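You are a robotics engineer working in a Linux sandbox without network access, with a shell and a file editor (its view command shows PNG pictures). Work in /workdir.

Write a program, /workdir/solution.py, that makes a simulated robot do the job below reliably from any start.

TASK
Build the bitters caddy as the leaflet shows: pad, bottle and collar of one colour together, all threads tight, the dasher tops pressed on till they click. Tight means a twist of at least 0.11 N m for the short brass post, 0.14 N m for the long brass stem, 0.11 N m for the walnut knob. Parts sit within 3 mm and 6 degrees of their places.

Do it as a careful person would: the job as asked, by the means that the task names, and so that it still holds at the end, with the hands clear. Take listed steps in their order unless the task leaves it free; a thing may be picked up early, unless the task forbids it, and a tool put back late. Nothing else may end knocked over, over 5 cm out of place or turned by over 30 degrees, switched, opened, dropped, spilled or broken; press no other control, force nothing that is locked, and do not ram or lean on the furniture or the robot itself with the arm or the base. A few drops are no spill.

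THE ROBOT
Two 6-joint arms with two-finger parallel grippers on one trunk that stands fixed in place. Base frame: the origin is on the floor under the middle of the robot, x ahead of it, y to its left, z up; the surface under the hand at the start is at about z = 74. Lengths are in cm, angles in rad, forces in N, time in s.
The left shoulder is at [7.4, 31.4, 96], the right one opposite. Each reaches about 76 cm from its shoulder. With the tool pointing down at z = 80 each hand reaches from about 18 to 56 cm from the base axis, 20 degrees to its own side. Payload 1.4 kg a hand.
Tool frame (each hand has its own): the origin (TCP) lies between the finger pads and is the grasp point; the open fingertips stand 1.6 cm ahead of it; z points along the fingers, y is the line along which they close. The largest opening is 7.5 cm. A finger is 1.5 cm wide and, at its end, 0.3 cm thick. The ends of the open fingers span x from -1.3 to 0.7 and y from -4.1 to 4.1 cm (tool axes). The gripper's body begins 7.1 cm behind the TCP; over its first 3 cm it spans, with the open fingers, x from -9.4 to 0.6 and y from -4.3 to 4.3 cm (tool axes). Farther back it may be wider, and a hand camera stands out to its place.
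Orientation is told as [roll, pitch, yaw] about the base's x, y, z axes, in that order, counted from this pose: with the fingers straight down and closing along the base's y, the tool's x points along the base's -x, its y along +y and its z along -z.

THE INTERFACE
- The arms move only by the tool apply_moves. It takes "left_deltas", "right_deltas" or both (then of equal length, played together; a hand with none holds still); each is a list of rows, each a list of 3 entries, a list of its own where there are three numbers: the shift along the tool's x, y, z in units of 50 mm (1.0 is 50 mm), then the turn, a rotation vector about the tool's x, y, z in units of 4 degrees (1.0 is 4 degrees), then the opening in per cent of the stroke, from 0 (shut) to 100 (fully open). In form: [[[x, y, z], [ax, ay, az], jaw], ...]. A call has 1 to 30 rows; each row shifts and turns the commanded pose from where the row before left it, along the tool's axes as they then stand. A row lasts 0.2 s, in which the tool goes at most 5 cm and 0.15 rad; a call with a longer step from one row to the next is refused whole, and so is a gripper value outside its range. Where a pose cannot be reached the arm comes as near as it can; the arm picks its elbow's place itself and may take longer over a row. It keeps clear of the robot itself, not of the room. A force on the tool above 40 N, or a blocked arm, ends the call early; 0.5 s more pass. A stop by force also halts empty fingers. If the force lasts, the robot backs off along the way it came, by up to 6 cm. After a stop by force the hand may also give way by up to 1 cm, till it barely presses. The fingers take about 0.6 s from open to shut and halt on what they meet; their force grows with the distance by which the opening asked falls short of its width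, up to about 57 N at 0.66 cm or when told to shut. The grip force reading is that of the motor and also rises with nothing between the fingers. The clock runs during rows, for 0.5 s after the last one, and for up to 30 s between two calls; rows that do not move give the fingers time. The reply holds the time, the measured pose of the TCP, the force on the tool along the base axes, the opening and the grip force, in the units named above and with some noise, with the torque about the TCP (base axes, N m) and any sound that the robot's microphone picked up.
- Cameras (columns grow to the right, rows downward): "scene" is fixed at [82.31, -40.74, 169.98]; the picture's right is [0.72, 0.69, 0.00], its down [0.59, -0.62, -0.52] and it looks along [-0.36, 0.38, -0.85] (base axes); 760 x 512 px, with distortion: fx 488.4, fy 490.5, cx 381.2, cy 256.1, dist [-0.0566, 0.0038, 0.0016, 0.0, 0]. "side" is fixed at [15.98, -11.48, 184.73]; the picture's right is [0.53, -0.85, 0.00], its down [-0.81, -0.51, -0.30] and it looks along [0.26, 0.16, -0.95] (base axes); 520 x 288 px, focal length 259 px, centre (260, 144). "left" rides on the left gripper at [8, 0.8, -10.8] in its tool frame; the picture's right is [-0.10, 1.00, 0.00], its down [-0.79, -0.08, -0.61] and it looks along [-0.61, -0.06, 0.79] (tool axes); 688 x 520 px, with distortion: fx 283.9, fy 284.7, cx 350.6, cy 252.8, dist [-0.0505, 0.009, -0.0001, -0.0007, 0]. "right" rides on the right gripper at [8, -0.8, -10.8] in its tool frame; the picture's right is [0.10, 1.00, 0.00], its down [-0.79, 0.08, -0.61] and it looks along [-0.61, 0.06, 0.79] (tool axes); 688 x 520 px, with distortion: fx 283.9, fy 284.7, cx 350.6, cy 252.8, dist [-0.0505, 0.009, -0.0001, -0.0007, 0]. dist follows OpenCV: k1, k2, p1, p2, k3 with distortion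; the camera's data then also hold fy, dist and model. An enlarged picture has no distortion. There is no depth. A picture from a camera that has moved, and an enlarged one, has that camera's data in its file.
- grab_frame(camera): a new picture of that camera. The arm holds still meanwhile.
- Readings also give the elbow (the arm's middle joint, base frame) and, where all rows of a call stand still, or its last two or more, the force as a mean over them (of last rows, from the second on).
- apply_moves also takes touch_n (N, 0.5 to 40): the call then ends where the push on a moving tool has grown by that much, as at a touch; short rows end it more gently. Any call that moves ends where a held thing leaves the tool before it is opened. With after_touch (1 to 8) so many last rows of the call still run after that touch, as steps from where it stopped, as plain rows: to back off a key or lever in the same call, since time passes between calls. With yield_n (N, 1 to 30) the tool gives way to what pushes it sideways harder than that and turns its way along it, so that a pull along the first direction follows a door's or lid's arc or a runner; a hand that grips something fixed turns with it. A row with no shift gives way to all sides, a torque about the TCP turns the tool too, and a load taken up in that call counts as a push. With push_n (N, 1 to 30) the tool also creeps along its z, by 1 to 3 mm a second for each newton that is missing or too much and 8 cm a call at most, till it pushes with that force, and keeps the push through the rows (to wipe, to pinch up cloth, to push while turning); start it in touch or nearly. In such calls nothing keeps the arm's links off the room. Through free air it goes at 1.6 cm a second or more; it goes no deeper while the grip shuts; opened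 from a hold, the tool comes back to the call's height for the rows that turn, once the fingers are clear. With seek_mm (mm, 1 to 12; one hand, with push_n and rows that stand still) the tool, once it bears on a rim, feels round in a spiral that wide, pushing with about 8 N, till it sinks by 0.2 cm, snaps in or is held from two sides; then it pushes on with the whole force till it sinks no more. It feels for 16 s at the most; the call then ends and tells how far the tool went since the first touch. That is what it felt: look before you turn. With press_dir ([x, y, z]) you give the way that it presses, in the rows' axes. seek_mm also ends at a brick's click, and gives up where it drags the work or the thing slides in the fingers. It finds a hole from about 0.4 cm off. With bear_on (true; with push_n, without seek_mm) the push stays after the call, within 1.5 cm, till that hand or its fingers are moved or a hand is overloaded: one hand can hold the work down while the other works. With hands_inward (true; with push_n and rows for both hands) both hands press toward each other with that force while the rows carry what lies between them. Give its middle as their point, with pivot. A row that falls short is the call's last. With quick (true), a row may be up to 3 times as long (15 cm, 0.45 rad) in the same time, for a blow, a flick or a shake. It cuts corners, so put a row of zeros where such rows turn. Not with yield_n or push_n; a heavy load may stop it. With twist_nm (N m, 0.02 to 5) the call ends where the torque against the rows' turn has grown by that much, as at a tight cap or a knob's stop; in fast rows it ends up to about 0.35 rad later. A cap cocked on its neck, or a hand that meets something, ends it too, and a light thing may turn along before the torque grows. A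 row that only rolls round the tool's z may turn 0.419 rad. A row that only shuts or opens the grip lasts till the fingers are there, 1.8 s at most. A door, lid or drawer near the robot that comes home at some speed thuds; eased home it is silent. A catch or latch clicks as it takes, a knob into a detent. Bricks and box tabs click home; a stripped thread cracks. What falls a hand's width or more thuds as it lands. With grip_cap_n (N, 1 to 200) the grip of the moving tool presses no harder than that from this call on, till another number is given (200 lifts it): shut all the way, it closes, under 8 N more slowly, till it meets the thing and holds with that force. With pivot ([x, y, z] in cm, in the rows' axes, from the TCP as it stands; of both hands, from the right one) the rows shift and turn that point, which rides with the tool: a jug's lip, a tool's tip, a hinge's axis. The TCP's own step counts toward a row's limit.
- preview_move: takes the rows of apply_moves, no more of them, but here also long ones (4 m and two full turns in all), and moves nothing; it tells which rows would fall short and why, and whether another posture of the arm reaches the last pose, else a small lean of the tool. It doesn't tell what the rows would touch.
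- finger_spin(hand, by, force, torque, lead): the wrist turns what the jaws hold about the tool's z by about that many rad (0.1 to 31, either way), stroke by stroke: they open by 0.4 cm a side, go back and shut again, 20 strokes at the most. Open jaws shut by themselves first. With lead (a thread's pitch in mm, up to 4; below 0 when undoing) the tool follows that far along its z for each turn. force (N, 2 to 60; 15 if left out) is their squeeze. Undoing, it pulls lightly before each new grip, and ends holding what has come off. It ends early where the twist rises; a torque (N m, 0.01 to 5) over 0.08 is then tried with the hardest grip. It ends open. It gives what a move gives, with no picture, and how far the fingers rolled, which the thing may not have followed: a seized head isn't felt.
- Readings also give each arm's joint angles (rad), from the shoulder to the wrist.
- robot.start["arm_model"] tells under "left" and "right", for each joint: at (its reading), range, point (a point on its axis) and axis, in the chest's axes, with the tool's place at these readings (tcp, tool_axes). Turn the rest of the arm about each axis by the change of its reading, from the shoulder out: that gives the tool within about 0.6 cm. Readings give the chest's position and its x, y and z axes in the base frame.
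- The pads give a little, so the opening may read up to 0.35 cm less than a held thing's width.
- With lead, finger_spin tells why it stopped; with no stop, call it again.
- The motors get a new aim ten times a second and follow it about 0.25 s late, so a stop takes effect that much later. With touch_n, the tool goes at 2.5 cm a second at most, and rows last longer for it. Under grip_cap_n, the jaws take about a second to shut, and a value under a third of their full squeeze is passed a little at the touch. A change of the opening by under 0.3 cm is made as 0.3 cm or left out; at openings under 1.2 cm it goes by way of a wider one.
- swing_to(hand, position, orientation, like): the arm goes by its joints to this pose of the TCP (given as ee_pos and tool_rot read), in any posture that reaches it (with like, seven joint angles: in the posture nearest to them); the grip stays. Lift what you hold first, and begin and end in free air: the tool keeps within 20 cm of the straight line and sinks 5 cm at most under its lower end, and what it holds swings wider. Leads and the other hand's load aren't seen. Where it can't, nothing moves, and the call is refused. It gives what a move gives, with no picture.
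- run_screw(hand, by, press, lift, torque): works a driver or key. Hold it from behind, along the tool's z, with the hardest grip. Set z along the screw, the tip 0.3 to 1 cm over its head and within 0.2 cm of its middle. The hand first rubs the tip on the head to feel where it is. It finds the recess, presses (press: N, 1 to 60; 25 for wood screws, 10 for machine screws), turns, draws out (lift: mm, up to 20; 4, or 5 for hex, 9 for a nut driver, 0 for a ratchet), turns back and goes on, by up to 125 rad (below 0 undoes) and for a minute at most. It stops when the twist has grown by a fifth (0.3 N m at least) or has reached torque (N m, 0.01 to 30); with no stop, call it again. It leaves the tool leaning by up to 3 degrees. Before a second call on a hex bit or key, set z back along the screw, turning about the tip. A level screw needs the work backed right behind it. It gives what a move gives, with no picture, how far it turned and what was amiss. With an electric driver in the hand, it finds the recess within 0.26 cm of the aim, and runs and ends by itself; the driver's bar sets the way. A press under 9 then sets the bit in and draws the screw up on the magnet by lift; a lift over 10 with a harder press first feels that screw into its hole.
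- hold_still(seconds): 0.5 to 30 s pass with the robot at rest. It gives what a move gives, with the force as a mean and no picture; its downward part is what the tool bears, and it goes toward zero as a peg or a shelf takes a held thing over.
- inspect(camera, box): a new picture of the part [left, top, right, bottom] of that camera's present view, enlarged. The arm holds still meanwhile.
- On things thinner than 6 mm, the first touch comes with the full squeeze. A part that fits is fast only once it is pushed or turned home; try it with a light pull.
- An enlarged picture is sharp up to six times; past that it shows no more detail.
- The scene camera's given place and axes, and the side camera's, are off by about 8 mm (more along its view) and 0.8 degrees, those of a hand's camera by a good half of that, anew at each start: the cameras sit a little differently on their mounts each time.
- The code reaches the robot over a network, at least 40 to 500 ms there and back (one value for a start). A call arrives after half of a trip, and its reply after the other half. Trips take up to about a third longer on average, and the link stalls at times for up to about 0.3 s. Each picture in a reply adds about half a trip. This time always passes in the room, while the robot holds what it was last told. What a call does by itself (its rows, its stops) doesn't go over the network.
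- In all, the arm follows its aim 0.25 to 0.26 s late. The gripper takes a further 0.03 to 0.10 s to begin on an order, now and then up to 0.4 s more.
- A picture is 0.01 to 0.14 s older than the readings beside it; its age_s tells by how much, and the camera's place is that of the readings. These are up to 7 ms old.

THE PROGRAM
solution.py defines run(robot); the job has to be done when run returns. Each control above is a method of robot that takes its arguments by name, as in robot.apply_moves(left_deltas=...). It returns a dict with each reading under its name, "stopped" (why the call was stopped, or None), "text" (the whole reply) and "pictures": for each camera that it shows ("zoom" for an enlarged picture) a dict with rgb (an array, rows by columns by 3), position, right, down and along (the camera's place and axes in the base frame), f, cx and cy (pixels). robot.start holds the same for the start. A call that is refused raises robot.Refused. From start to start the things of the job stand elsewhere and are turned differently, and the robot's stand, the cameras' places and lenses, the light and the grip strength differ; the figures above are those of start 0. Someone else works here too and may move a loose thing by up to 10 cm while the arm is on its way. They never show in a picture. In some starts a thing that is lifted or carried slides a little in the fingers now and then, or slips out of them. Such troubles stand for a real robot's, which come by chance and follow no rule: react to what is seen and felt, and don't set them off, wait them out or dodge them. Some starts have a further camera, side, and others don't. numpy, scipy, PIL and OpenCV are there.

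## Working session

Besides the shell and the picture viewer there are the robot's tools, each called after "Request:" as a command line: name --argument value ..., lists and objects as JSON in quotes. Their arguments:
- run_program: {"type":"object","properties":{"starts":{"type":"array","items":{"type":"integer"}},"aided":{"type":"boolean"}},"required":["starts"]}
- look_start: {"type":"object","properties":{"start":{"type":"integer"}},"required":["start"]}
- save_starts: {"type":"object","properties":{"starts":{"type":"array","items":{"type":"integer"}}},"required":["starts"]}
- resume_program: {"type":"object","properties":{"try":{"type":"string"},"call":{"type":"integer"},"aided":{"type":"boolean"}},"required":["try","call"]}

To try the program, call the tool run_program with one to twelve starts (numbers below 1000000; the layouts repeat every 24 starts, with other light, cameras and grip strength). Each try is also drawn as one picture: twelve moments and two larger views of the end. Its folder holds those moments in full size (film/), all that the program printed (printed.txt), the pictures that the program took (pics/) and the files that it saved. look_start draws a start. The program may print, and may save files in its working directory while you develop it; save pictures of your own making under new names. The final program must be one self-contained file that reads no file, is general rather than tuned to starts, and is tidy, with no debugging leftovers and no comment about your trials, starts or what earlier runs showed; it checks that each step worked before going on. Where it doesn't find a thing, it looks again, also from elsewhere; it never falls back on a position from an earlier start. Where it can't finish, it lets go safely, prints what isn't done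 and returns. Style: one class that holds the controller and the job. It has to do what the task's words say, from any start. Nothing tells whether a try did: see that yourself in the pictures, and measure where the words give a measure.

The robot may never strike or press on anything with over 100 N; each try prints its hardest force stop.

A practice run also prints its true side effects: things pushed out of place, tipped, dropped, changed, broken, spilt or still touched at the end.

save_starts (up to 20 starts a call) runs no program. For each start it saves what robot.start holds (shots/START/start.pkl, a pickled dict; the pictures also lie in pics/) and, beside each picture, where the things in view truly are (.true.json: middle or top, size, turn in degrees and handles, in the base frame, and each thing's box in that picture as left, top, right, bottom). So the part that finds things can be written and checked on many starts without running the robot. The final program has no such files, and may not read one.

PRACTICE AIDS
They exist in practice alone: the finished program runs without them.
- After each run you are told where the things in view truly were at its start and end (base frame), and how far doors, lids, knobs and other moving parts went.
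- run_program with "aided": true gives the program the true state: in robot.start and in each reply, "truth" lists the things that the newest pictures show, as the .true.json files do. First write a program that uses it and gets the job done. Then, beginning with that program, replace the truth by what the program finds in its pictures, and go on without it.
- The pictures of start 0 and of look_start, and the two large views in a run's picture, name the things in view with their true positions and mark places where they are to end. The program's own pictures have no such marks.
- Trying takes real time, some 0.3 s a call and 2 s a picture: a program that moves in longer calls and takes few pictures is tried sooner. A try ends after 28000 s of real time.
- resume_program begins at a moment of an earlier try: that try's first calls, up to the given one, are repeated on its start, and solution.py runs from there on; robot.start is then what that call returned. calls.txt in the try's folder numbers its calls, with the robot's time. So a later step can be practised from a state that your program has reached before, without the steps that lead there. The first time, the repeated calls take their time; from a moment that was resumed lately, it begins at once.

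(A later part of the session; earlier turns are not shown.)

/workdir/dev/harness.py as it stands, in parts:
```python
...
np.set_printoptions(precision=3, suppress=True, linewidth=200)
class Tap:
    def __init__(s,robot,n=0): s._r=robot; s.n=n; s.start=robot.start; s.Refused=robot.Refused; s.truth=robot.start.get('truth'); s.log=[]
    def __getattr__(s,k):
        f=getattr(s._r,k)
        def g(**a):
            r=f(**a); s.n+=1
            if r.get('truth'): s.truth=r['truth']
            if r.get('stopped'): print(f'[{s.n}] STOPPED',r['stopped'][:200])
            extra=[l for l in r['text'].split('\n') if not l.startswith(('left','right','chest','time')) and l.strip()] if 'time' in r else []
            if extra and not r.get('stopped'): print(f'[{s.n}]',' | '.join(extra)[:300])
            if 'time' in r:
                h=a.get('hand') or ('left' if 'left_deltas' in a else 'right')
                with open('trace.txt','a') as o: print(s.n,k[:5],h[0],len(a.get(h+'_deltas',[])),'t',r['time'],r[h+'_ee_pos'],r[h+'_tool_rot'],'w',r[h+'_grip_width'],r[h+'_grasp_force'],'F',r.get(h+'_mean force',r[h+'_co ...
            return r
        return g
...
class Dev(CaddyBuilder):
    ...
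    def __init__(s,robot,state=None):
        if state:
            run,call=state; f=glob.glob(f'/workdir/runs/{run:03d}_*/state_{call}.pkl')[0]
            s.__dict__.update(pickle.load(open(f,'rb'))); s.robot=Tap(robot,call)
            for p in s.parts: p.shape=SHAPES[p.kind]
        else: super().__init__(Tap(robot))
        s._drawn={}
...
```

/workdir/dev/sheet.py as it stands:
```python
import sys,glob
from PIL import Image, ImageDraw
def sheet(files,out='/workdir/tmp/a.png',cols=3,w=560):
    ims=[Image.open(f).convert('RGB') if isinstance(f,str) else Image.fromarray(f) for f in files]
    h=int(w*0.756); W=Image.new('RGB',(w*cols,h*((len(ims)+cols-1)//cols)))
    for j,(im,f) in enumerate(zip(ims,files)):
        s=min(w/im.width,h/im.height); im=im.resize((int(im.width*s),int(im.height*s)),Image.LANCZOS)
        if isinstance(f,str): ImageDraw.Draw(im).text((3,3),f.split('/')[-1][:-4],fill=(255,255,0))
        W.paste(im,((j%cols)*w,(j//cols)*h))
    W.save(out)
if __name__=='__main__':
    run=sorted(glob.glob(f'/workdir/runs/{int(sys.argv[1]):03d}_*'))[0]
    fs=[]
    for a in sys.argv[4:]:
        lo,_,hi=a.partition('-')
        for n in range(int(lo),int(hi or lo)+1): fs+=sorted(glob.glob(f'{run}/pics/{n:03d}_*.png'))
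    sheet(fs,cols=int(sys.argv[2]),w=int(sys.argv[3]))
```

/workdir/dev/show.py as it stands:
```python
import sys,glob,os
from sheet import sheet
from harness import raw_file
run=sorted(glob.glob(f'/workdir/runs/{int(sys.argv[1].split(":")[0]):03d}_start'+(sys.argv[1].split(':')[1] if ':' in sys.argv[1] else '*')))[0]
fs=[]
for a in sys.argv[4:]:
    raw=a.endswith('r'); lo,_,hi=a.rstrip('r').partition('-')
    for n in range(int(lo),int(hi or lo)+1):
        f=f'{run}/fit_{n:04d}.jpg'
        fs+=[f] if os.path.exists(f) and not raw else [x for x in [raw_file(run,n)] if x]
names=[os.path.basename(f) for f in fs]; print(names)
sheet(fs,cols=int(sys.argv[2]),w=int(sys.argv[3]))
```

Request:
run_program --starts '[58,49,65,68,50,60]'

```text
start 58: the program ran to its end; ended at 2257 s after 863 calls; force stops 0; side effects: bc knob is still touched; picture: runs/024_start58/film.png
truly, at the start (base frame, cm): marble caddy base middle [45.3, 10.0, 75.4], turned -147.0 degrees; walnut gallery plate middle [58.3, -26.1, 75.4], turned -90.0 degrees; orange bitters bottle middle [61.3, 38.3, 79.9], turned -90.0 degrees; orange neck collar middle [50.6, 44.4, 75.0], turned 18.0 degrees; red bitters bottle middle [61.3, 50.7, 79.9], turned -90.0 degrees; red neck collar middle [52.8, 32.1, 75.0], turned -90.0 degrees; green bitters bottle middle [61.3, 32.1, 79.9], turned -90.0 degrees; green neck collar middle [52.8, 50.7, 75.0], turned -90.0 degrees; blue bitters bottle middle [61.3, 44.5, 79.9], turned -90.0 degrees; blue neck collar middle [52.8, 38.3, 75.0], turned -90.0 degrees; short brass post middle [56.8, -38.1, 77.6], turned -90.0 degrees; long brass stem middle [62.3, -38.1, 78.4], turned -90.0 degrees; walnut knob middle [46.3, -38.6,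 75.8], turned -90.0 degrees; steel dasher top middle [45.3, 44.5, 76.0], turned -90.0 degrees; steel dasher top middle [45.3, 35.2, 76.0], turned -90.0 degrees; steel dasher top middle [44.9, -28.4, 76.0], turned -116.0 degrees
truly, at the end (base frame, cm): marble caddy base middle [31.1, 0.6, 75.4], turned -134.0 degrees; walnut gallery plate middle [31.0, 0.6, 80.5], turned -46.0 degrees; orange bitters bottle middle [31.0, 6.4, 80.6], turned -127.0 degrees; orange neck collar middle [30.9, 6.4, 83.9], turned 42.0 degrees; red bitters bottle middle [25.3, 0.6, 80.6], turned -160.0 degrees; red neck collar middle [25.2, 0.6, 83.9], turned -131.0 degrees; green bitters bottle middle [31.0, -5.2, 80.6], turned -130.0 degrees; green neck collar middle [31.0, -5.1, 83.9], turned -164.0 degrees; blue bitters bottle middle [36.8, 0.6, 80.6], turned -148.0 degrees; blue neck collar middle [36.8, 0.7, 83.9], turned -162.0 degrees; short brass post middle [31.1, 0.6, 79.1], turned -27.0 degrees; long brass stem middle [31.1, 0.6, 85.3], turned -63.0 degrees; walnut knob middle [31.0, 0.6, 92.3], turned -69.0 degrees; steel dasher top middle [25.3, 0.6, 86.3], turned -180.0 degrees; steel dasher top middle [31.0, 6.4, 86.3], turned -103.0 degrees; steel dasher top middle [31.0, -5.2, 86.3], turned -98.0 degrees
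Setback: the dasher doesn't come to rest over its seat
[651] heard: snap
[686] heard: snap
[720] heard: snap
[755] heard: snap
Setback: the knob doesn't go on
Setback: the brass stem isn't where it was
Setback: the knob doesn't go on
Setback: the knob doesn't go on
Setback: the knob doesn't go on
Setback: the knob doesn't go on
Setback: the brass stem isn't where it was
n run
    try: d.build()
         ~~~~~~~^^
  File "/workdir/dev/caddy.py", line 1140, in build
    self.persist(self.install, part)
    ~~~~~~~~~~~~^^^^^^^^^^^^^^^^^^^^
  File "/workdir/dev/caddy.py", line 1134, in persist
    raise RuntimeError("too many setbacks")
RuntimeError: too many setbacks

start 49: the program ran to its end; ended at 811 s after 358 calls; force stops 5, the hardest at 40 N; side effects: none; picture: runs/024_start49/film.png
truly, at the start (base frame, cm): marble caddy base middle [45.0, 6.4, 75.4], turned -133.0 degrees; walnut gallery plate middle [58.3, -26.1, 75.4], turned -90.0 degrees; orange bitters bottle middle [61.3, 37.9, 79.9], turned -92.0 degrees; orange neck collar middle [52.9, 44.3, 75.0], turned -92.0 degrees; red bitters bottle middle [61.6, 50.3, 79.9], turned -92.0 degrees; red neck collar middle [50.2, 31.2, 75.0], turned -80.0 degrees; green bitters bottle middle [61.1, 31.7, 79.9], turned -92.0 degrees; green neck collar middle [53.1, 50.5, 75.0], turned -92.0 degrees; blue bitters bottle middle [61.4, 44.1, 79.9], turned -92.0 degrees; blue neck collar middle [52.8, 38.1, 75.0], turned -92.0 degrees; short brass post middle [51.0, -39.1, 75.4], turned -102.0 degrees; long brass stem middle [62.3, -38.1, 78.4], turned -90.0 degrees; walnut knob middle [46.3, -38.6, 75.8], turned -90.0 degrees; steel dasher top middle [45.4, 44.5, 76.0], turned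 -92.0 degrees; steel dasher top middle [45.2, 35.2, 76.0], turned -92.0 degrees; steel dasher top middle [45.3, -29.4, 76.0], turned 112.0 degrees
truly, at the end (base frame, cm): marble caddy base middle [31.5, 1.3, 75.4], turned -133.0 degrees; walnut gallery plate middle [58.3, -26.1, 75.4], turned -90.0 degrees; orange bitters bottle middle [61.3, 37.9, 79.9], turned -92.0 degrees; orange neck collar middle [52.9, 44.3, 75.0], turned -92.0 degrees; red bitters bottle middle [61.6, 50.3, 79.9], turned -92.0 degrees; red neck collar middle [50.2, 31.2, 75.0], turned -80.0 degrees; green bitters bottle middle [61.1, 31.7, 79.9], turned -92.0 degrees; green neck collar middle [53.1, 50.5, 75.0], turned -92.0 degrees; blue bitters bottle middle [61.4, 44.1, 79.9], turned -92.0 degrees; blue neck collar middle [52.8, 38.1, 75.0], turned -92.0 degrees; short brass post middle [25.3, -23.8, 74.9], turned 150.0 degrees; long brass stem middle [62.3, -38.1, 78.4], turned -90.0 degrees; walnut knob middle [46.3, -38.6, 75.8], turned -90.0 degrees; steel dasher top middle [45.4, 44.5, 76.0], turned -92.0 degrees; steel dasher top middle [45.2, 35.2, 76.0], turned -92.0 degrees; steel dasher top middle [45.3, -29.4, 76.0], turned 112.0 degrees
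0 N
[317] stops so far: 3, the hardest at 40 N
[318] stops so far: 3, the hardest at 40 N
[319] STOPPED stopped in row 1 (right hand): the force on the tool passed its limit at 40 N (the readings are from after the stop); the commanded pose is now the measured one
Setback: stopped in row 1 (right hand): the force on the tool passed its limit at 40 N (the readings are from after the stop); the commanded pose is now the measured one
[320] stops so far: 4, the hardest at 40 N
[321] stops so far: 4, the hardest at 40 N
[322] stops so far: 4, the hardest at 40 N
[323] stops so far: 4, the hardest at 40 N
[324] stops so far: 4, the hardest at 40 N
[325] stops so far: 4, the hardest at 40 N
[327] stops so far: 4, the hardest at 40 N
[328] stops so far: 4, the hardest at 40 N
[330] stops so far: 4, the hardest at 40 N
[331] stops so far: 4, the hardest at 40 N
[332] stops so far: 4, the hardest at 40 N
[333] stops so far: 4, the hardest at 40 N
[334] stops so far: 4, the hardest at 40 N
[336] stops so far: 4, the hardest at 40 N
[337] stops so far: 4, the hardest at 40 N
[338] stops so far: 4, the hardest at 40 N
[339] stops so far: 4, the hardest at 40 N
[340] stops so far: 4, the hardest at 40 N
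[341] stops so far: 4, the hardest at 40 N
[342] stops so far: 4, the hardest at 40 N
[343] stops so far: 4, the hardest at 40 N
[344] stops so far: 4, the hardest at 40 N
[345] stops so far: 4, the hardest at 40 N
[346] stops so far: 4, the hardest at 40 N
[348] stops so far: 4, the hardest at 40 N
[349] stops so far: 4, the hardest at 40 N
[350] stops so far: 4, the hardest at 40 N
[352] stops so far: 4, the hardest at 40 N
[353] stops so far: 4, the hardest at 40 N
[354] stops so far: 4, the hardest at 40 N
[355] stops so far: 4, the hardest at 40 N
[356] stops so far: 4, the hardest at 40 N
[357] stops so far: 4, the hardest at 40 N
[358] STOPPED stopped in row 1 (right hand): the force on the tool passed its limit at 40 N (the readings are from after the stop); the commanded pose is now the measured one
Setback: stopped in row 1 (right hand): the force on the tool passed its limit at 40 N (the readings are from after the stop); the commanded pose is now the measured one
n run
    try: d.build()
         ~~~~~~~^^
  File "/workdir/dev/caddy.py", line 1140, in build
    self.persist(self.install, part)
    ~~~~~~~~~~~~^^^^^^^^^^^^^^^^^^^^
  File "/workdir/dev/caddy.py", line 1134, in persist
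    raise RuntimeError("too many setbacks")
RuntimeError: too many setbacks

start 65: the program ran to its end; ended at 3509 s after 1454 calls; force stops 0; side effects: none; picture: runs/024_start65/film.png
truly, at the start (base frame, cm): marble caddy base middle [45.9, 16.6, 75.4], turned -168.0 degrees; walnut gallery plate middle [58.1, -14.8, 75.4], turned -91.0 degrees; orange bitters bottle middle [61.4, 48.1, 79.9], turned -89.0 degrees; orange neck collar middle [50.3, 55.2, 75.0], turned -34.0 degrees; red bitters bottle middle [61.3, 60.5, 79.9], turned -89.0 degrees; red neck collar middle [53.0, 41.9, 75.0], turned -89.0 degrees; green bitters bottle middle [61.5, 41.9, 79.9], turned -89.0 degrees; green neck collar middle [52.8, 60.4, 75.0], turned -89.0 degrees; blue bitters bottle middle [61.4, 54.3, 79.9], turned -89.0 degrees; blue neck collar middle [52.9, 48.1, 75.0], turned -89.0 degrees; short brass post middle [58.0, -27.6, 75.4], turned 119.0 degrees; long brass stem middle [61.9, -26.8, 78.4], turned -91.0 degrees; walnut knob middle [45.9, -27.1, 75.8], turned -91.0 degrees; steel dasher top middle [45.4, 54.2, 76.0], turned -89.0 degrees; steel dasher top middle [45.5, 44.9, 76.0], turned -89.0 degrees; steel dasher top middle [43.4, -10.3, 76.0], turned 63.0 degrees
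truly, at the end (base frame, cm): marble caddy base middle [31.6, 1.2, 75.4], turned -140.0 degrees; walnut gallery plate middle [31.7, 1.1, 80.5], turned 37.0 degrees; orange bitters bottle middle [32.2, 6.9, 80.6], turned -141.0 degrees; orange neck collar middle [50.3, 55.2, 75.0], turned -34.0 degrees; red bitters bottle middle [25.9, 1.7, 80.6], turned 177.0 degrees; red neck collar middle [53.0, 41.9, 75.0], turned -89.0 degrees; green bitters bottle middle [31.0, -4.6, 80.6], turned -148.0 degrees; green neck collar middle [52.8, 60.4, 75.0], turned -89.0 degrees; blue bitters bottle middle [37.4, 0.5, 80.6], turned -155.0 degrees; blue neck collar middle [52.9, 48.1, 75.0], turned -89.0 degrees; short brass post middle [31.6, 1.2, 79.1], turned 130.0 degrees; long brass stem middle [31.6, 1.2, 85.3], turned -78.0 degrees; walnut knob middle [45.9, -27.1, 75.8], turned -91.0 degrees; steel dasher top middle [45.4, 54.2, 76.0], turned -89.0 degrees; steel dasher top middle [45.5, 44.9, 76.0], turned -89.0 degrees; steel dasher top middle [43.4, -10.3, 76.0], turned 63.0 degrees
Setback: the brass stem doesn't sit right
Setback: the brass stem isn't to be found
Setback: the brass stem isn't to be found
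Setback: the brass stem isn't to be found
Setback: the brass stem isn't to be found
Setback: the brass stem isn't to be found
Setback: the brass stem isn't to be found
n run
    try: d.build()
         ~~~~~~~^^
  File "/workdir/dev/caddy.py", line 1140, in build
    self.persist(self.install, part)
    ~~~~~~~~~~~~^^^^^^^^^^^^^^^^^^^^
  File "/workdir/dev/caddy.py", line 1134, in persist
    raise RuntimeError("too many setbacks")
RuntimeError: too many setbacks

start 68: the program ran to its end; ended at 959 s after 418 calls; force stops 4, the hardest at 40 N; side effects: none; picture: runs/024_start68/film.png
truly, at the start (base frame, cm): marble caddy base middle [54.1, 1.4, 75.4], turned -34.0 degrees; walnut gallery plate middle [58.9, -29.4, 75.4], turned -94.0 degrees; orange bitters bottle middle [61.3, 33.3, 79.9], turned -90.0 degrees; orange neck collar middle [52.8, 39.5, 75.0], turned -90.0 degrees; red bitters bottle middle [61.3, 45.7, 79.9], turned -90.0 degrees; red neck collar middle [50.9, 25.8, 75.0], turned -95.0 degrees; green bitters bottle middle [61.3, 27.1, 79.9], turned -90.0 degrees; green neck collar middle [52.8, 45.7, 75.0], turned -90.0 degrees; blue bitters bottle middle [61.3, 39.5, 79.9], turned -90.0 degrees; blue neck collar middle [49.5, 30.9, 75.0], turned 93.0 degrees; short brass post middle [48.9, -24.9, 75.4], turned 118.0 degrees; long brass stem middle [61.1, -42.8, 78.4], turned -93.0 degrees; walnut knob middle [45.1, -42.6, 75.8], turned -93.0 degrees; steel dasher top middle [29.8, 44.6, 75.5], turned -174.0 degrees; steel dasher top middle [45.3, 30.2, 76.0], turned -90.0 degrees; steel dasher top middle [35.1, -26.4, 75.5], turned 57.0 degrees
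truly, at the end (base frame, cm): marble caddy base middle [31.8, -1.3, 75.4], turned -47.0 degrees; walnut gallery plate middle [58.9, -29.4, 75.4], turned -94.0 degrees; orange bitters bottle middle [61.3, 33.3, 79.9], turned -90.0 degrees; orange neck collar middle [52.8, 39.5, 75.0], turned -90.0 degrees; red bitters bottle middle [61.3, 45.7, 79.9], turned -90.0 degrees; red neck collar middle [50.9, 25.8, 75.0], turned -95.0 degrees; green bitters bottle middle [61.3, 27.1, 79.9], turned -90.0 degrees; green neck collar middle [52.8, 45.7, 75.0], turned -90.0 degrees; blue bitters bottle middle [61.3, 39.5, 79.9], turned -90.0 degrees; blue neck collar middle [49.5, 30.9, 75.0], turned 93.0 degrees; short brass post middle [25.3, -27.9, 74.9], turned -30.0 degrees; long brass stem middle [61.1, -42.8, 78.4], turned -93.0 degrees; walnut knob middle [45.1, -42.6, 75.8], turned -93.0 degrees; steel dasher top middle [29.8, 44.6, 75.5], turned -174.0 degrees; steel dasher top middle [45.3, 30.2, 76.0], turned -90.0 degrees; steel dasher top middle [35.1, -26.4, 75.5], turned 57.0 degrees
 so far: 3, the hardest at 40 N
[375] stops so far: 3, the hardest at 40 N
[376] stops so far: 3, the hardest at 40 N
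[377] stops so far: 3, the hardest at 40 N
[378] stops so far: 3, the hardest at 40 N
[379] STOPPED stopped in row 2 (right hand): the held thing left the tool; the commanded pose is now the measured one
Setback: stopped in row 2 (right hand): the held thing left the tool; the commanded pose is now the measured one
[380] stops so far: 3, the hardest at 40 N
[381] stops so far: 3, the hardest at 40 N
[382] stops so far: 3, the hardest at 40 N
[383] stops so far: 3, the hardest at 40 N
[384] stops so far: 3, the hardest at 40 N
[385] stops so far: 3, the hardest at 40 N
[387] stops so far: 3, the hardest at 40 N
[388] stops so far: 3, the hardest at 40 N
[390] stops so far: 3, the hardest at 40 N
[391] stops so far: 3, the hardest at 40 N
[392] stops so far: 3, the hardest at 40 N
[393] stops so far: 3, the hardest at 40 N
[394] stops so far: 3, the hardest at 40 N
[396] stops so far: 3, the hardest at 40 N
[397] stops so far: 3, the hardest at 40 N
[398] stops so far: 3, the hardest at 40 N
[399] stops so far: 3, the hardest at 40 N
[400] stops so far: 3, the hardest at 40 N
[401] stops so far: 3, the hardest at 40 N
[402] stops so far: 3, the hardest at 40 N
[403] stops so far: 3, the hardest at 40 N
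[404] stops so far: 3, the hardest at 40 N
[405] stops so far: 3, the hardest at 40 N
[406] stops so far: 3, the hardest at 40 N
[408] stops so far: 3, the hardest at 40 N
[409] stops so far: 3, the hardest at 40 N
[410] stops so far: 3, the hardest at 40 N
[412] stops so far: 3, the hardest at 40 N
[413] stops so far: 3, the hardest at 40 N
[414] stops so far: 3, the hardest at 40 N
[415] stops so far: 3, the hardest at 40 N
[416] stops so far: 3, the hardest at 40 N
[417] stops so far: 3, the hardest at 40 N
[418] STOPPED stopped in row 1 (right hand): the force on the tool passed its limit at 40 N (the readings are from after the stop); the commanded pose is now the measured one
Setback: stopped in row 1 (right hand): the force on the tool passed its limit at 40 N (the readings are from after the stop); the commanded pose is now the measured one
n run
    try: d.build()
         ~~~~~~~^^
  File "/workdir/dev/caddy.py", line 1140, in build
    self.persist(self.install, part)
    ~~~~~~~~~~~~^^^^^^^^^^^^^^^^^^^^
  File "/workdir/dev/caddy.py", line 1134, in persist
    raise RuntimeError("too many setbacks")
RuntimeError: too many setbacks

start 50: the program ran to its end; ended at 1066 s after 402 calls; force stops 0; side effects: bc gallery is still touched; picture: runs/024_start50/film.png
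truly, at the start (base frame, cm): marble caddy base middle [52.8, 13.8, 75.4], turned 173.0 degrees; walnut gallery plate middle [60.2, -21.1, 75.4], turned -92.0 degrees; orange bitters bottle middle [61.3, 43.1, 79.9], turned -91.0 degrees; orange neck collar middle [50.0, 49.4, 75.0], turned 107.0 degrees; red bitters bottle middle [61.5, 55.5, 79.9], turned -91.0 degrees; red neck collar middle [52.6, 37.1, 75.0], turned -91.0 degrees; green bitters bottle middle [61.1, 36.9, 79.9], turned -91.0 degrees; green neck collar middle [53.0, 55.7, 75.0], turned -91.0 degrees; blue bitters bottle middle [61.4, 49.3, 79.9], turned -91.0 degrees; blue neck collar middle [52.8, 43.3, 75.0], turned -91.0 degrees; short brass post middle [58.3, -33.0, 77.6], turned -92.0 degrees; long brass stem middle [63.8, -33.2, 78.4], turned -92.0 degrees; walnut knob middle [47.8, -33.2, 75.8], turned -92.0 degrees; steel dasher top middle [45.0, 54.2, 76.0], turned 132.0 degrees; steel dasher top middle [45.2, 40.3, 76.0], turned -91.0 degrees; steel dasher top middle [35.4, -21.2, 75.5], turned 173.0 degrees
truly, at the end (base frame, cm): marble caddy base middle [31.3, 0.0, 75.4], turned 138.0 degrees; walnut gallery plate middle [30.8, -0.2, 88.4], turned -133.0 degrees; orange bitters bottle middle [37.0, 0.4, 80.6], turned -147.0 degrees; orange neck collar middle [50.0, 49.4, 75.0], turned 107.0 degrees; red bitters bottle middle [30.9, 5.9, 80.6], turned -148.0 degrees; red neck collar middle [52.6, 37.1, 75.0], turned -91.0 degrees; green bitters bottle middle [25.6, -0.3, 80.6], turned -152.0 degrees; green neck collar middle [53.0, 55.7, 75.0], turned -91.0 degrees; blue bitters bottle middle [31.6, -5.8, 80.6], turned -158.0 degrees; blue neck collar middle [52.8, 43.3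, 75.0], turned -91.0 degrees; short brass post middle [31.3, 0.0, 79.1], turned -33.0 degrees; long brass stem middle [63.8, -33.2, 78.4], turned -92.0 degrees; walnut knob middle [47.8, -33.2, 75.8], turned -92.0 degrees; steel dasher top middle [45.0, 54.2, 76.0], turned 132.0 degrees; steel dasher top middle [45.2, 40.3, 76.0], turned -91.0 degrees; steel dasher top middle [35.4, -21.2, 75.5], turned 173.0 degrees
Setback: the base isn't where it was
Setback: the base isn't where it was
Setback: the base isn't where it was
Setback: the base isn't where it was
Setback: the base isn't where it was
Setback: the base isn't where it was
Setback: the base isn't where it was
n run
    try: d.build()
         ~~~~~~~^^
  File "/workdir/dev/caddy.py", line 1140, in build
    self.persist(self.install, part)
    ~~~~~~~~~~~~^^^^^^^^^^^^^^^^^^^^
  File "/workdir/dev/caddy.py", line 1134, in persist
    raise RuntimeError("too many setbacks")
RuntimeError: too many setbacks

start 60: the program ran to its end; ended at 704 s after 346 calls; force stops 4, the hardest at 40 N; side effects: bc post is still touched; picture: runs/024_start60/film.png
truly, at the start (base frame, cm): marble caddy base middle [46.8, -1.8, 75.4], turned -15.0 degrees; walnut gallery plate middle [58.3, -36.1, 75.4], turned -90.0 degrees; orange bitters bottle middle [57.6, 28.2, 79.9], turned 34.0 degrees; orange neck collar middle [52.6, 34.5, 75.0], turned -89.0 degrees; red bitters bottle middle [61.0, 40.9, 79.9], turned -89.0 degrees; red neck collar middle [52.9, 22.1, 75.0], turned -89.0 degrees; green bitters bottle middle [61.4, 22.3, 79.9], turned -89.0 degrees; green neck collar middle [52.5, 40.7, 75.0], turned -89.0 degrees; blue bitters bottle middle [61.1, 34.7, 79.9], turned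 -89.0 degrees; blue neck collar middle [47.9, 29.7, 75.0], turned -85.0 degrees; short brass post middle [53.0, -48.6, 75.4], turned -69.0 degrees; long brass stem middle [62.3, -48.1, 78.4], turned -90.0 degrees; walnut knob middle [46.3, -48.6, 75.8], turned -90.0 degrees; steel dasher top middle [45.5, 38.0, 76.0], turned 37.0 degrees; steel dasher top middle [45.3, 25.0, 76.0], turned -89.0 degrees; steel dasher top middle [33.1, -38.0, 75.5], turned 117.0 degrees
truly, at the end (base frame, cm): marble caddy base middle [30.9, -0.2, 75.4], turned -42.0 degrees; walnut gallery plate middle [58.3, -36.1, 75.4], turned -90.0 degrees; orange bitters bottle middle [57.6, 28.2, 79.9], turned 34.0 degrees; orange neck collar middle [52.6, 34.5, 75.0], turned -89.0 degrees; red bitters bottle middle [61.0, 40.9, 79.9], turned -89.0 degrees; red neck collar middle [52.9, 22.1, 75.0], turned -89.0 degrees; green bitters bottle middle [61.4, 22.3, 79.9], turned -89.0 degrees; green neck collar middle [52.5, 40.7, 75.0], turned -89.0 degrees; blue bitters bottle middle [61.1, 34.7, 79.9], turned -89.0 degrees; blue neck collar middle [47.9, 29.7, 75.0], turned -85.0 degrees; short brass post middle [24.8, -24.6, 74.9], turned 152.0 degrees; long brass stem middle [62.3, -48.1, 78.4], turned -90.0 degrees; walnut knob middle [46.3, -48.6, 75.8], turned -90.0 degrees; steel dasher top middle [45.5, 38.0, 76.0], turned 37.0 degrees; steel dasher top middle [45.3, 25.0, 76.0], turned -89.0 degrees; steel dasher top middle [33.1, -38.0, 75.5], turned 117.0 degrees
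 so far: 3, the hardest at 40 N
[303] stops so far: 3, the hardest at 40 N
[304] stops so far: 3, the hardest at 40 N
[305] stops so far: 3, the hardest at 40 N
[306] stops so far: 3, the hardest at 40 N
[307] stops so far: 3, the hardest at 40 N
[308] STOPPED stopped in row 2 (right hand): the held thing left the tool; the commanded pose is now the measured one
Setback: stopped in row 2 (right hand): the held thing left the tool; the commanded pose is now the measured one
[309] stops so far: 3, the hardest at 40 N
[310] stops so far: 3, the hardest at 40 N
[311] stops so far: 3, the hardest at 40 N
[312] stops so far: 3, the hardest at 40 N
[313] stops so far: 3, the hardest at 40 N
[314] stops so far: 3, the hardest at 40 N
[316] stops so far: 3, the hardest at 40 N
[317] stops so far: 3, the hardest at 40 N
[319] stops so far: 3, the hardest at 40 N
[320] stops so far: 3, the hardest at 40 N
[321] stops so far: 3, the hardest at 40 N
[322] stops so far: 3, the hardest at 40 N
[323] stops so far: 3, the hardest at 40 N
[325] stops so far: 3, the hardest at 40 N
[326] stops so far: 3, the hardest at 40 N
[327] stops so far: 3, the hardest at 40 N
[328] stops so far: 3, the hardest at 40 N
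[329] stops so far: 3, the hardest at 40 N
[330] stops so far: 3, the hardest at 40 N
[331] stops so far: 3, the hardest at 40 N
[332] stops so far: 3, the hardest at 40 N
[333] stops so far: 3, the hardest at 40 N
[334] stops so far: 3, the hardest at 40 N
[335] stops so far: 3, the hardest at 40 N
[337] stops so far: 3, the hardest at 40 N
[338] stops so far: 3, the hardest at 40 N
[340] stops so far: 3, the hardest at 40 N
[341] stops so far: 3, the hardest at 40 N
[342] stops so far: 3, the hardest at 40 N
[343] stops so far: 3, the hardest at 40 N
[344] stops so far: 3, the hardest at 40 N
[345] stops so far: 3, the hardest at 40 N
[346] STOPPED stopped in row 2 (right hand): the force on the tool passed its limit at 40 N (the readings are from after the stop); the commanded pose is now the measured one
Setback: stopped in row 2 (right hand): the force on the tool passed its limit at 40 N (the readings are from after the stop); the commanded pose is now the measured one
n run
    try: d.build()
         ~~~~~~~^^
  File "/workdir/dev/caddy.py", line 1140, in build
    self.persist(self.install, part)
    ~~~~~~~~~~~~^^^^^^^^^^^^^^^^^^^^
  File "/workdir/dev/caddy.py", line 1134, in persist
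    raise RuntimeError("too many setbacks")
RuntimeError: too many setbacks
```

```bash
cd /workdir; python3 - <<'E'
s=open('/workdir/dev/harness.py').read()
s=s.replace('''class Tap:''','''import builtins
def print(*a,**k):
    if 'file' in k or not os.environ.get('IN_TRY'): return builtins.print(*a,**k)
    with open('log.txt','a') as o: builtins.print(*a,file=o)
caddy.print=lambda *a: None
class Tap:''',1).replace("not l.startswith(('left','right','chest','time'))","not l.startswith(('left','right','chest','time','stops so far'))").replace("    def __init__(s,robot,n=0): s._r=robot;","    def __init__(s,robot,n=0): os.environ['IN_TRY']='1'; s._r=robot;")
open('/workdir/dev/harness.py','w').write(s)
E
grep -v recognise runs/024_start49/log.txt | sed -n 4,48p | cut -c1-180
```

```text
[63] views [11, 7] rms [0.51 0.64 0.93 0.16 0.11 0.14] max [1.96 1.51 2.17 0.26 0.28 0.32] base [  31.536    1.14    74.      -0.      -0.    -133.39 ]
[88] ===== surveyed t=164 cpu=43
[88] install brass post
[90]   hold [ 51.  -39.3  76.1] tilt 0 q [-0.3   0.96  1.3   0.87  1.55  1.46]
[93]     saw brass post True 0.93 [-0.43  0.21  0.21  0.1  -0.13 -0.01]
[93]     saw knob True 0.97 [-0.35  0.31  0.38  0.03  0.02  0.32]
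[93]   hold [ 50.6 -39.1  76.3] tilt 0 q [-0.3   0.94  1.34  0.85  1.55  1.46]
[98]     saw brass post True 0.79 [ 0.05 -0.04 -0.2  -2.29  0.46 -0.04]
[104]     held 0.88 [ 0.06  0.04 -0.29 -0.01  0.66 -0.14] grasp [  2.5   0.    1.   -0.1 -89.2   0.2]
[113]   hold [ 24.9 -23.6  75.7] tilt 45 q [ 0.63  0.98  1.82  1.07  1.84 -0.33]
[117]     saw brass post True 0.82 [-0.12 -0.24  0.19 -0.45  0.26  0.94]
[117]   hold [ 24.7 -23.8  75.9] tilt 46 q [ 0.64  0.97  1.83  1.07  1.85 -0.33]
[120]     saw brass post True 0.69 [-0.01 -0.02  0.05 -0.04  0.01  0.14]
[127] SETBACK stopped in row 2 (right hand): the held thing left the tool; the commanded pose is now the measured one
[127] ===== before regain t=292 cpu=47
[129] install brass post
[130]   hold [ 24.3 -24.5  76.3] tilt 1 q [ 0.43  0.28  2.53  0.33  1.55 -0.66]
[134]     saw brass post True 0.96 [-0.01  0.06 -0.35 -0.37  0.23 -0.33]
[134]     saw dasher False 0.55 [0. 0. 0. 0. 0. 0.]
[134]   hold [ 24.3 -24.4  75.9] tilt 1 q [ 0.44  0.3   2.53  0.32  1.56 -0.65]
[137]     saw brass post True 0.8 [-0.   -0.03  0.09 -0.33  0.23  0.01]
[143]     held 0.97 [ 0.03  0.05 -0.12 -0.02  0.18 -0.02] grasp [  2.6   0.    1.2  -0.2 -89.9   0.1]
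[151]   hold [ 24.8 -23.9  75.7] tilt 45 q [ 0.63  0.97  1.83  1.06  1.84 -0.33]
[155]     saw brass post True 0.82 [-0.08 -0.27  0.18 -0.49  0.29  0.63]
[155]   hold [ 24.7 -24.1  75.9] tilt 46 q [ 0.63  0.97  1.84  1.07  1.85 -0.34]
[158]     saw brass post True 0.67 [-0.    0.03  0.06 -0.06  0.02  0.17]
[165] SETBACK stopped in row 1 (right hand): the held thing left the tool; the commanded pose is now the measured one
[165] ===== before regain t=377 cpu=50
[167] install brass post
[168]   hold [ 24.3 -24.7  76.3] tilt 1 q [ 0.42  0.28  2.53  0.33  1.55 -0.66]
[172]     saw brass post True 0.98 [-0.17  0.12 -0.37 -0.07  0.08  0.08]
[172]     saw dasher False 0.56 [0. 0. 0. 0. 0. 0.]
[172]   hold [ 24.1 -24.6  75.9] tilt 1 q [ 0.43  0.29  2.54  0.31  1.55 -0.66]
[175]     saw brass post True 0.81 [-0.   -0.07  0.13  0.73 -0.43  0.28]
[181]     held 0.82 [ 0.04  0.05 -0.09 -0.01  1.37  0.07] grasp [  2.6   0.    1.1   0.2 -88.5  -0.2]
[189]   hold [ 24.8 -23.8  75.8] tilt 45 q [ 0.63  0.97  1.83  1.07  1.84 -0.33]
[193]     saw brass post True 0.81 [ 0.12 -0.36  0.17 -0.44  0.24  1.02]
[193]   hold [ 24.8 -24.2  75.9] tilt 46 q [ 0.63  0.97  1.84  1.06  1.86 -0.34]
[196]     saw brass post True 0.66 [ 0.02 -0.02  0.08 -0.14  0.06 -0.29]
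[203] SETBACK stopped in row 1 (right hand): the force on the tool passed its limit at 40 N (the readings are from after the stop); the commanded pose is now the measured one
[203] ===== before regain t=462 cpu=53
[205] install brass post
[206]   hold [ 24.5 -24.9  76.3] tilt 1 q [ 0.42  0.28  2.53  0.33  1.55 -0.67]
[210]     saw brass post True 0.95 [-0.32  0.03 -0.37  0.7  -0.39 -1.1 ]
[210]     saw dasher False 0.42 [0. 0. 0. 0. 0. 0.]
```

```bash
cd /workdir; awk '$1>=104 && $1<=128 || $1>=197 && $1<=204' runs/024_start49/trace.txt | cut -c1-150; cd dev; python3 show.py 24:49 3 600 93 98 104 117 120 134
```

```text
105 apply r 30 t 240.2 [25.44, -24.37, 81.09] [0.009, -0.039, 0.939] w 1.82 30.3 F [3.8, 0.5, -2.3] [-0.04, 0.08, -0.07]
106 apply r 6 t 242.1 [24.83, -24.06, 78.68] [0.018, -0.035, 1.08] w 1.82 30.4 F [-0.5, -1.1, 0.6] [-0.05, 0.04, -0.04]
107 apply r 14 t 245.7 [25.14, -24.08, 78.74] [0.012, -0.041, 1.07] w 1.82 30.6 F [-0.1, 0.3, -0.5] [0.01, -0.03, -0.05]
108 apply r 11 t 248.6 [24.92, -24.13, 75.78] [0.014, -0.037, 1.075] w 1.82 30.4 F [-1.3, 0.5, 1.0] [-0.01, 0.08, -0.01]
109 apply r 12 t 251.8 [24.91, -23.87, 75.67] [0.024, -0.04, 1.077] w 1.82 30.5 F [1.8, 1.5, -4.5] [0.0, 0.01, -0.07]
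110 apply r 8 t 254.1 [24.91, -23.83, 75.67] [0.024, -0.037, 1.08] w 1.82 31.1 F [-1.4, -1.4, -1.9] [0.02, 0.02, 0.06]
111 apply r 2 t 255.5 [24.91, -23.83, 75.67] [0.024, -0.037, 1.08] w 3.02 0.0 F [-0.75, -0.25, -0.89] [0.0, -0.06, -0.02]
112 apply r 9 t 258.0 [25.14, -23.66, 79.93] [0.016, -0.04, 1.088] w 3.02 0.2 F [2.7, 0.6, -2.7] [0.06, 0.0, 0.01]
113 apply r 2 t 259.1 [25.14, -23.67, 79.93] [0.016, -0.04, 1.088] w 3.02 0.1 F [0.99, -0.69, -2.74] [0.03, -0.02, -0.01]
114 swing r 0 t 260.1 [25.15, -23.67, 79.91] [0.017, -0.04, 1.086] w 3.02 0.0 F [0.7, 0.2, -0.1] [0.0, -0.03, -0.01]
115 apply r 11 t 263.1 [25.06, -23.03, 79.19] [0.038, 0.76, 1.071] w 3.02 0.0 F [-3.0, -3.2, 2.0] [0.06, 0.0, 0.0]
116 apply r 14 t 266.6 [24.89, -23.25, 79.2] [0.039, 0.768, 1.075] w 3.02 0.1 F [-0.3, -0.7, -0.1] [0.03, -0.04, -0.02]
118 apply r 2 t 268.4 [24.59, -23.6, 79.44] [0.047, 0.782, 1.101] w 3.02 0.1 F [2.1, 1.6, -2.8] [-0.01, 0.04, -0.06]
119 apply r 14 t 271.9 [24.79, -23.36, 79.47] [0.035, 0.773, 1.09] w 3.02 0.1 F [1.4, 0.7, 0.5] [-0.01, 0.03, -0.01]
121 apply r 3 t 273.8 [24.88, -23.27, 78.09] [0.037, 0.775, 1.099] w 3.02 0.0 F [-3.9, -2.7, 2.9] [-0.02, 0.01, -0.1]
122 apply r 6 t 275.7 [24.95, -23.23, 76.85] [0.045, 0.789, 1.11] w 3.0 0.1 F [-3.3, -2.0, 10.4] [0.83, -0.59, 0.03]
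123 apply r 14 t 279.2 [24.95, -23.25, 76.89] [0.044, 0.791, 1.11] w 3.0 0.0 F [-0.2, 0.9, 8.0] [0.83, -0.34, -0.09]
124 apply r 14 t 282.8 [24.96, -23.36, 76.78] [0.045, 0.789, 1.106] w 3.0 0.1 F [0.9, 2.9, 14.6] [1.42, -0.96, 0.11]
125 apply r 14 t 286.3 [24.92, -23.4, 76.71] [0.045, 0.789, 1.106] w 3.0 0.0 F [2.1, 2.8, 17.3] [1.83, -0.99, -0.08]
126 apply r 14 t 289.9 [24.89, -23.38, 76.65] [0.045, 0.787, 1.105] w 3.0 0.1 F [1.3, 2.7, 20.6] [1.95, -1.03, 0.0]
127 apply r 2 t 292.0 [24.51, -24.13, 77.78] [0.061, 0.855, 1.14] w 0.0 39.4 F [2.19, 3.15, 19.49] [-0.09, 0.03, 0.04] stopped in row 2 (right hand): 
128 apply r 2 t 293.4 [24.62, -24.04, 77.54] [0.054, 0.845, 1.134] w 1.2 0.0 F [-0.06, 0.35, 1.31] [-0.07, 0.09, 0.02]
197 apply r 3 t 444.0 [25.06, -23.82, 78.05] [0.031, 0.771, 1.082] w 3.0 0.0 F [-2.3, -1.2, 1.4] [-0.01, 0.05, 0.04]
198 apply r 6 t 446.0 [25.16, -23.72, 76.8] [0.043, 0.785, 1.093] w 3.0 0.1 F [-2.9, -1.8, 11.8] [0.93, -0.54, 0.15]
199 apply r 14 t 449.5 [25.17, -23.69, 76.83] [0.044, 0.785, 1.098] w 2.98 0.0 F [0.8, -0.3, 6.7] [0.7, -0.32, -0.08]
200 apply r 14 t 453.1 [25.15, -23.67, 76.81] [0.044, 0.791, 1.098] w 2.98 0.1 F [2.5, 0.4, 13.6] [1.35, -0.46, -0.23]
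201 apply r 14 t 456.6 [25.09, -23.78, 76.79] [0.045, 0.792, 1.096] w 2.98 0.1 F [3.1, 3.0, 15.9] [1.61, -0.79, -0.15]
202 apply r 14 t 460.2 [25.15, -23.73, 76.7] [0.043, 0.791, 1.096] w 2.95 0.1 F [1.4, 0.9, 20.5] [2.09, -0.93, -0.27]
203 apply r 2 t 461.7 [24.83, -24.26, 77.4] [0.052, 0.833, 1.119] w 0.0 23.0 F [2.48, 2.86, 20.01] [-0.04, 0.02, 0.03] stops so far: 1, the hardest at
204 apply r 2 t 463.0 [24.85, -24.18, 77.33] [0.05, 0.829, 1.117] w 1.2 0.1 F [0.95, 0.72, 0.34] [-0.08, 0.04, 0.02] stops so far: 1, the hardest at 4
['fit_0093.jpg', 'fit_0098.jpg', 'fit_0104.jpg', 'fit_0117.jpg', 'fit_0120.jpg', 'fit_0134.jpg']
```

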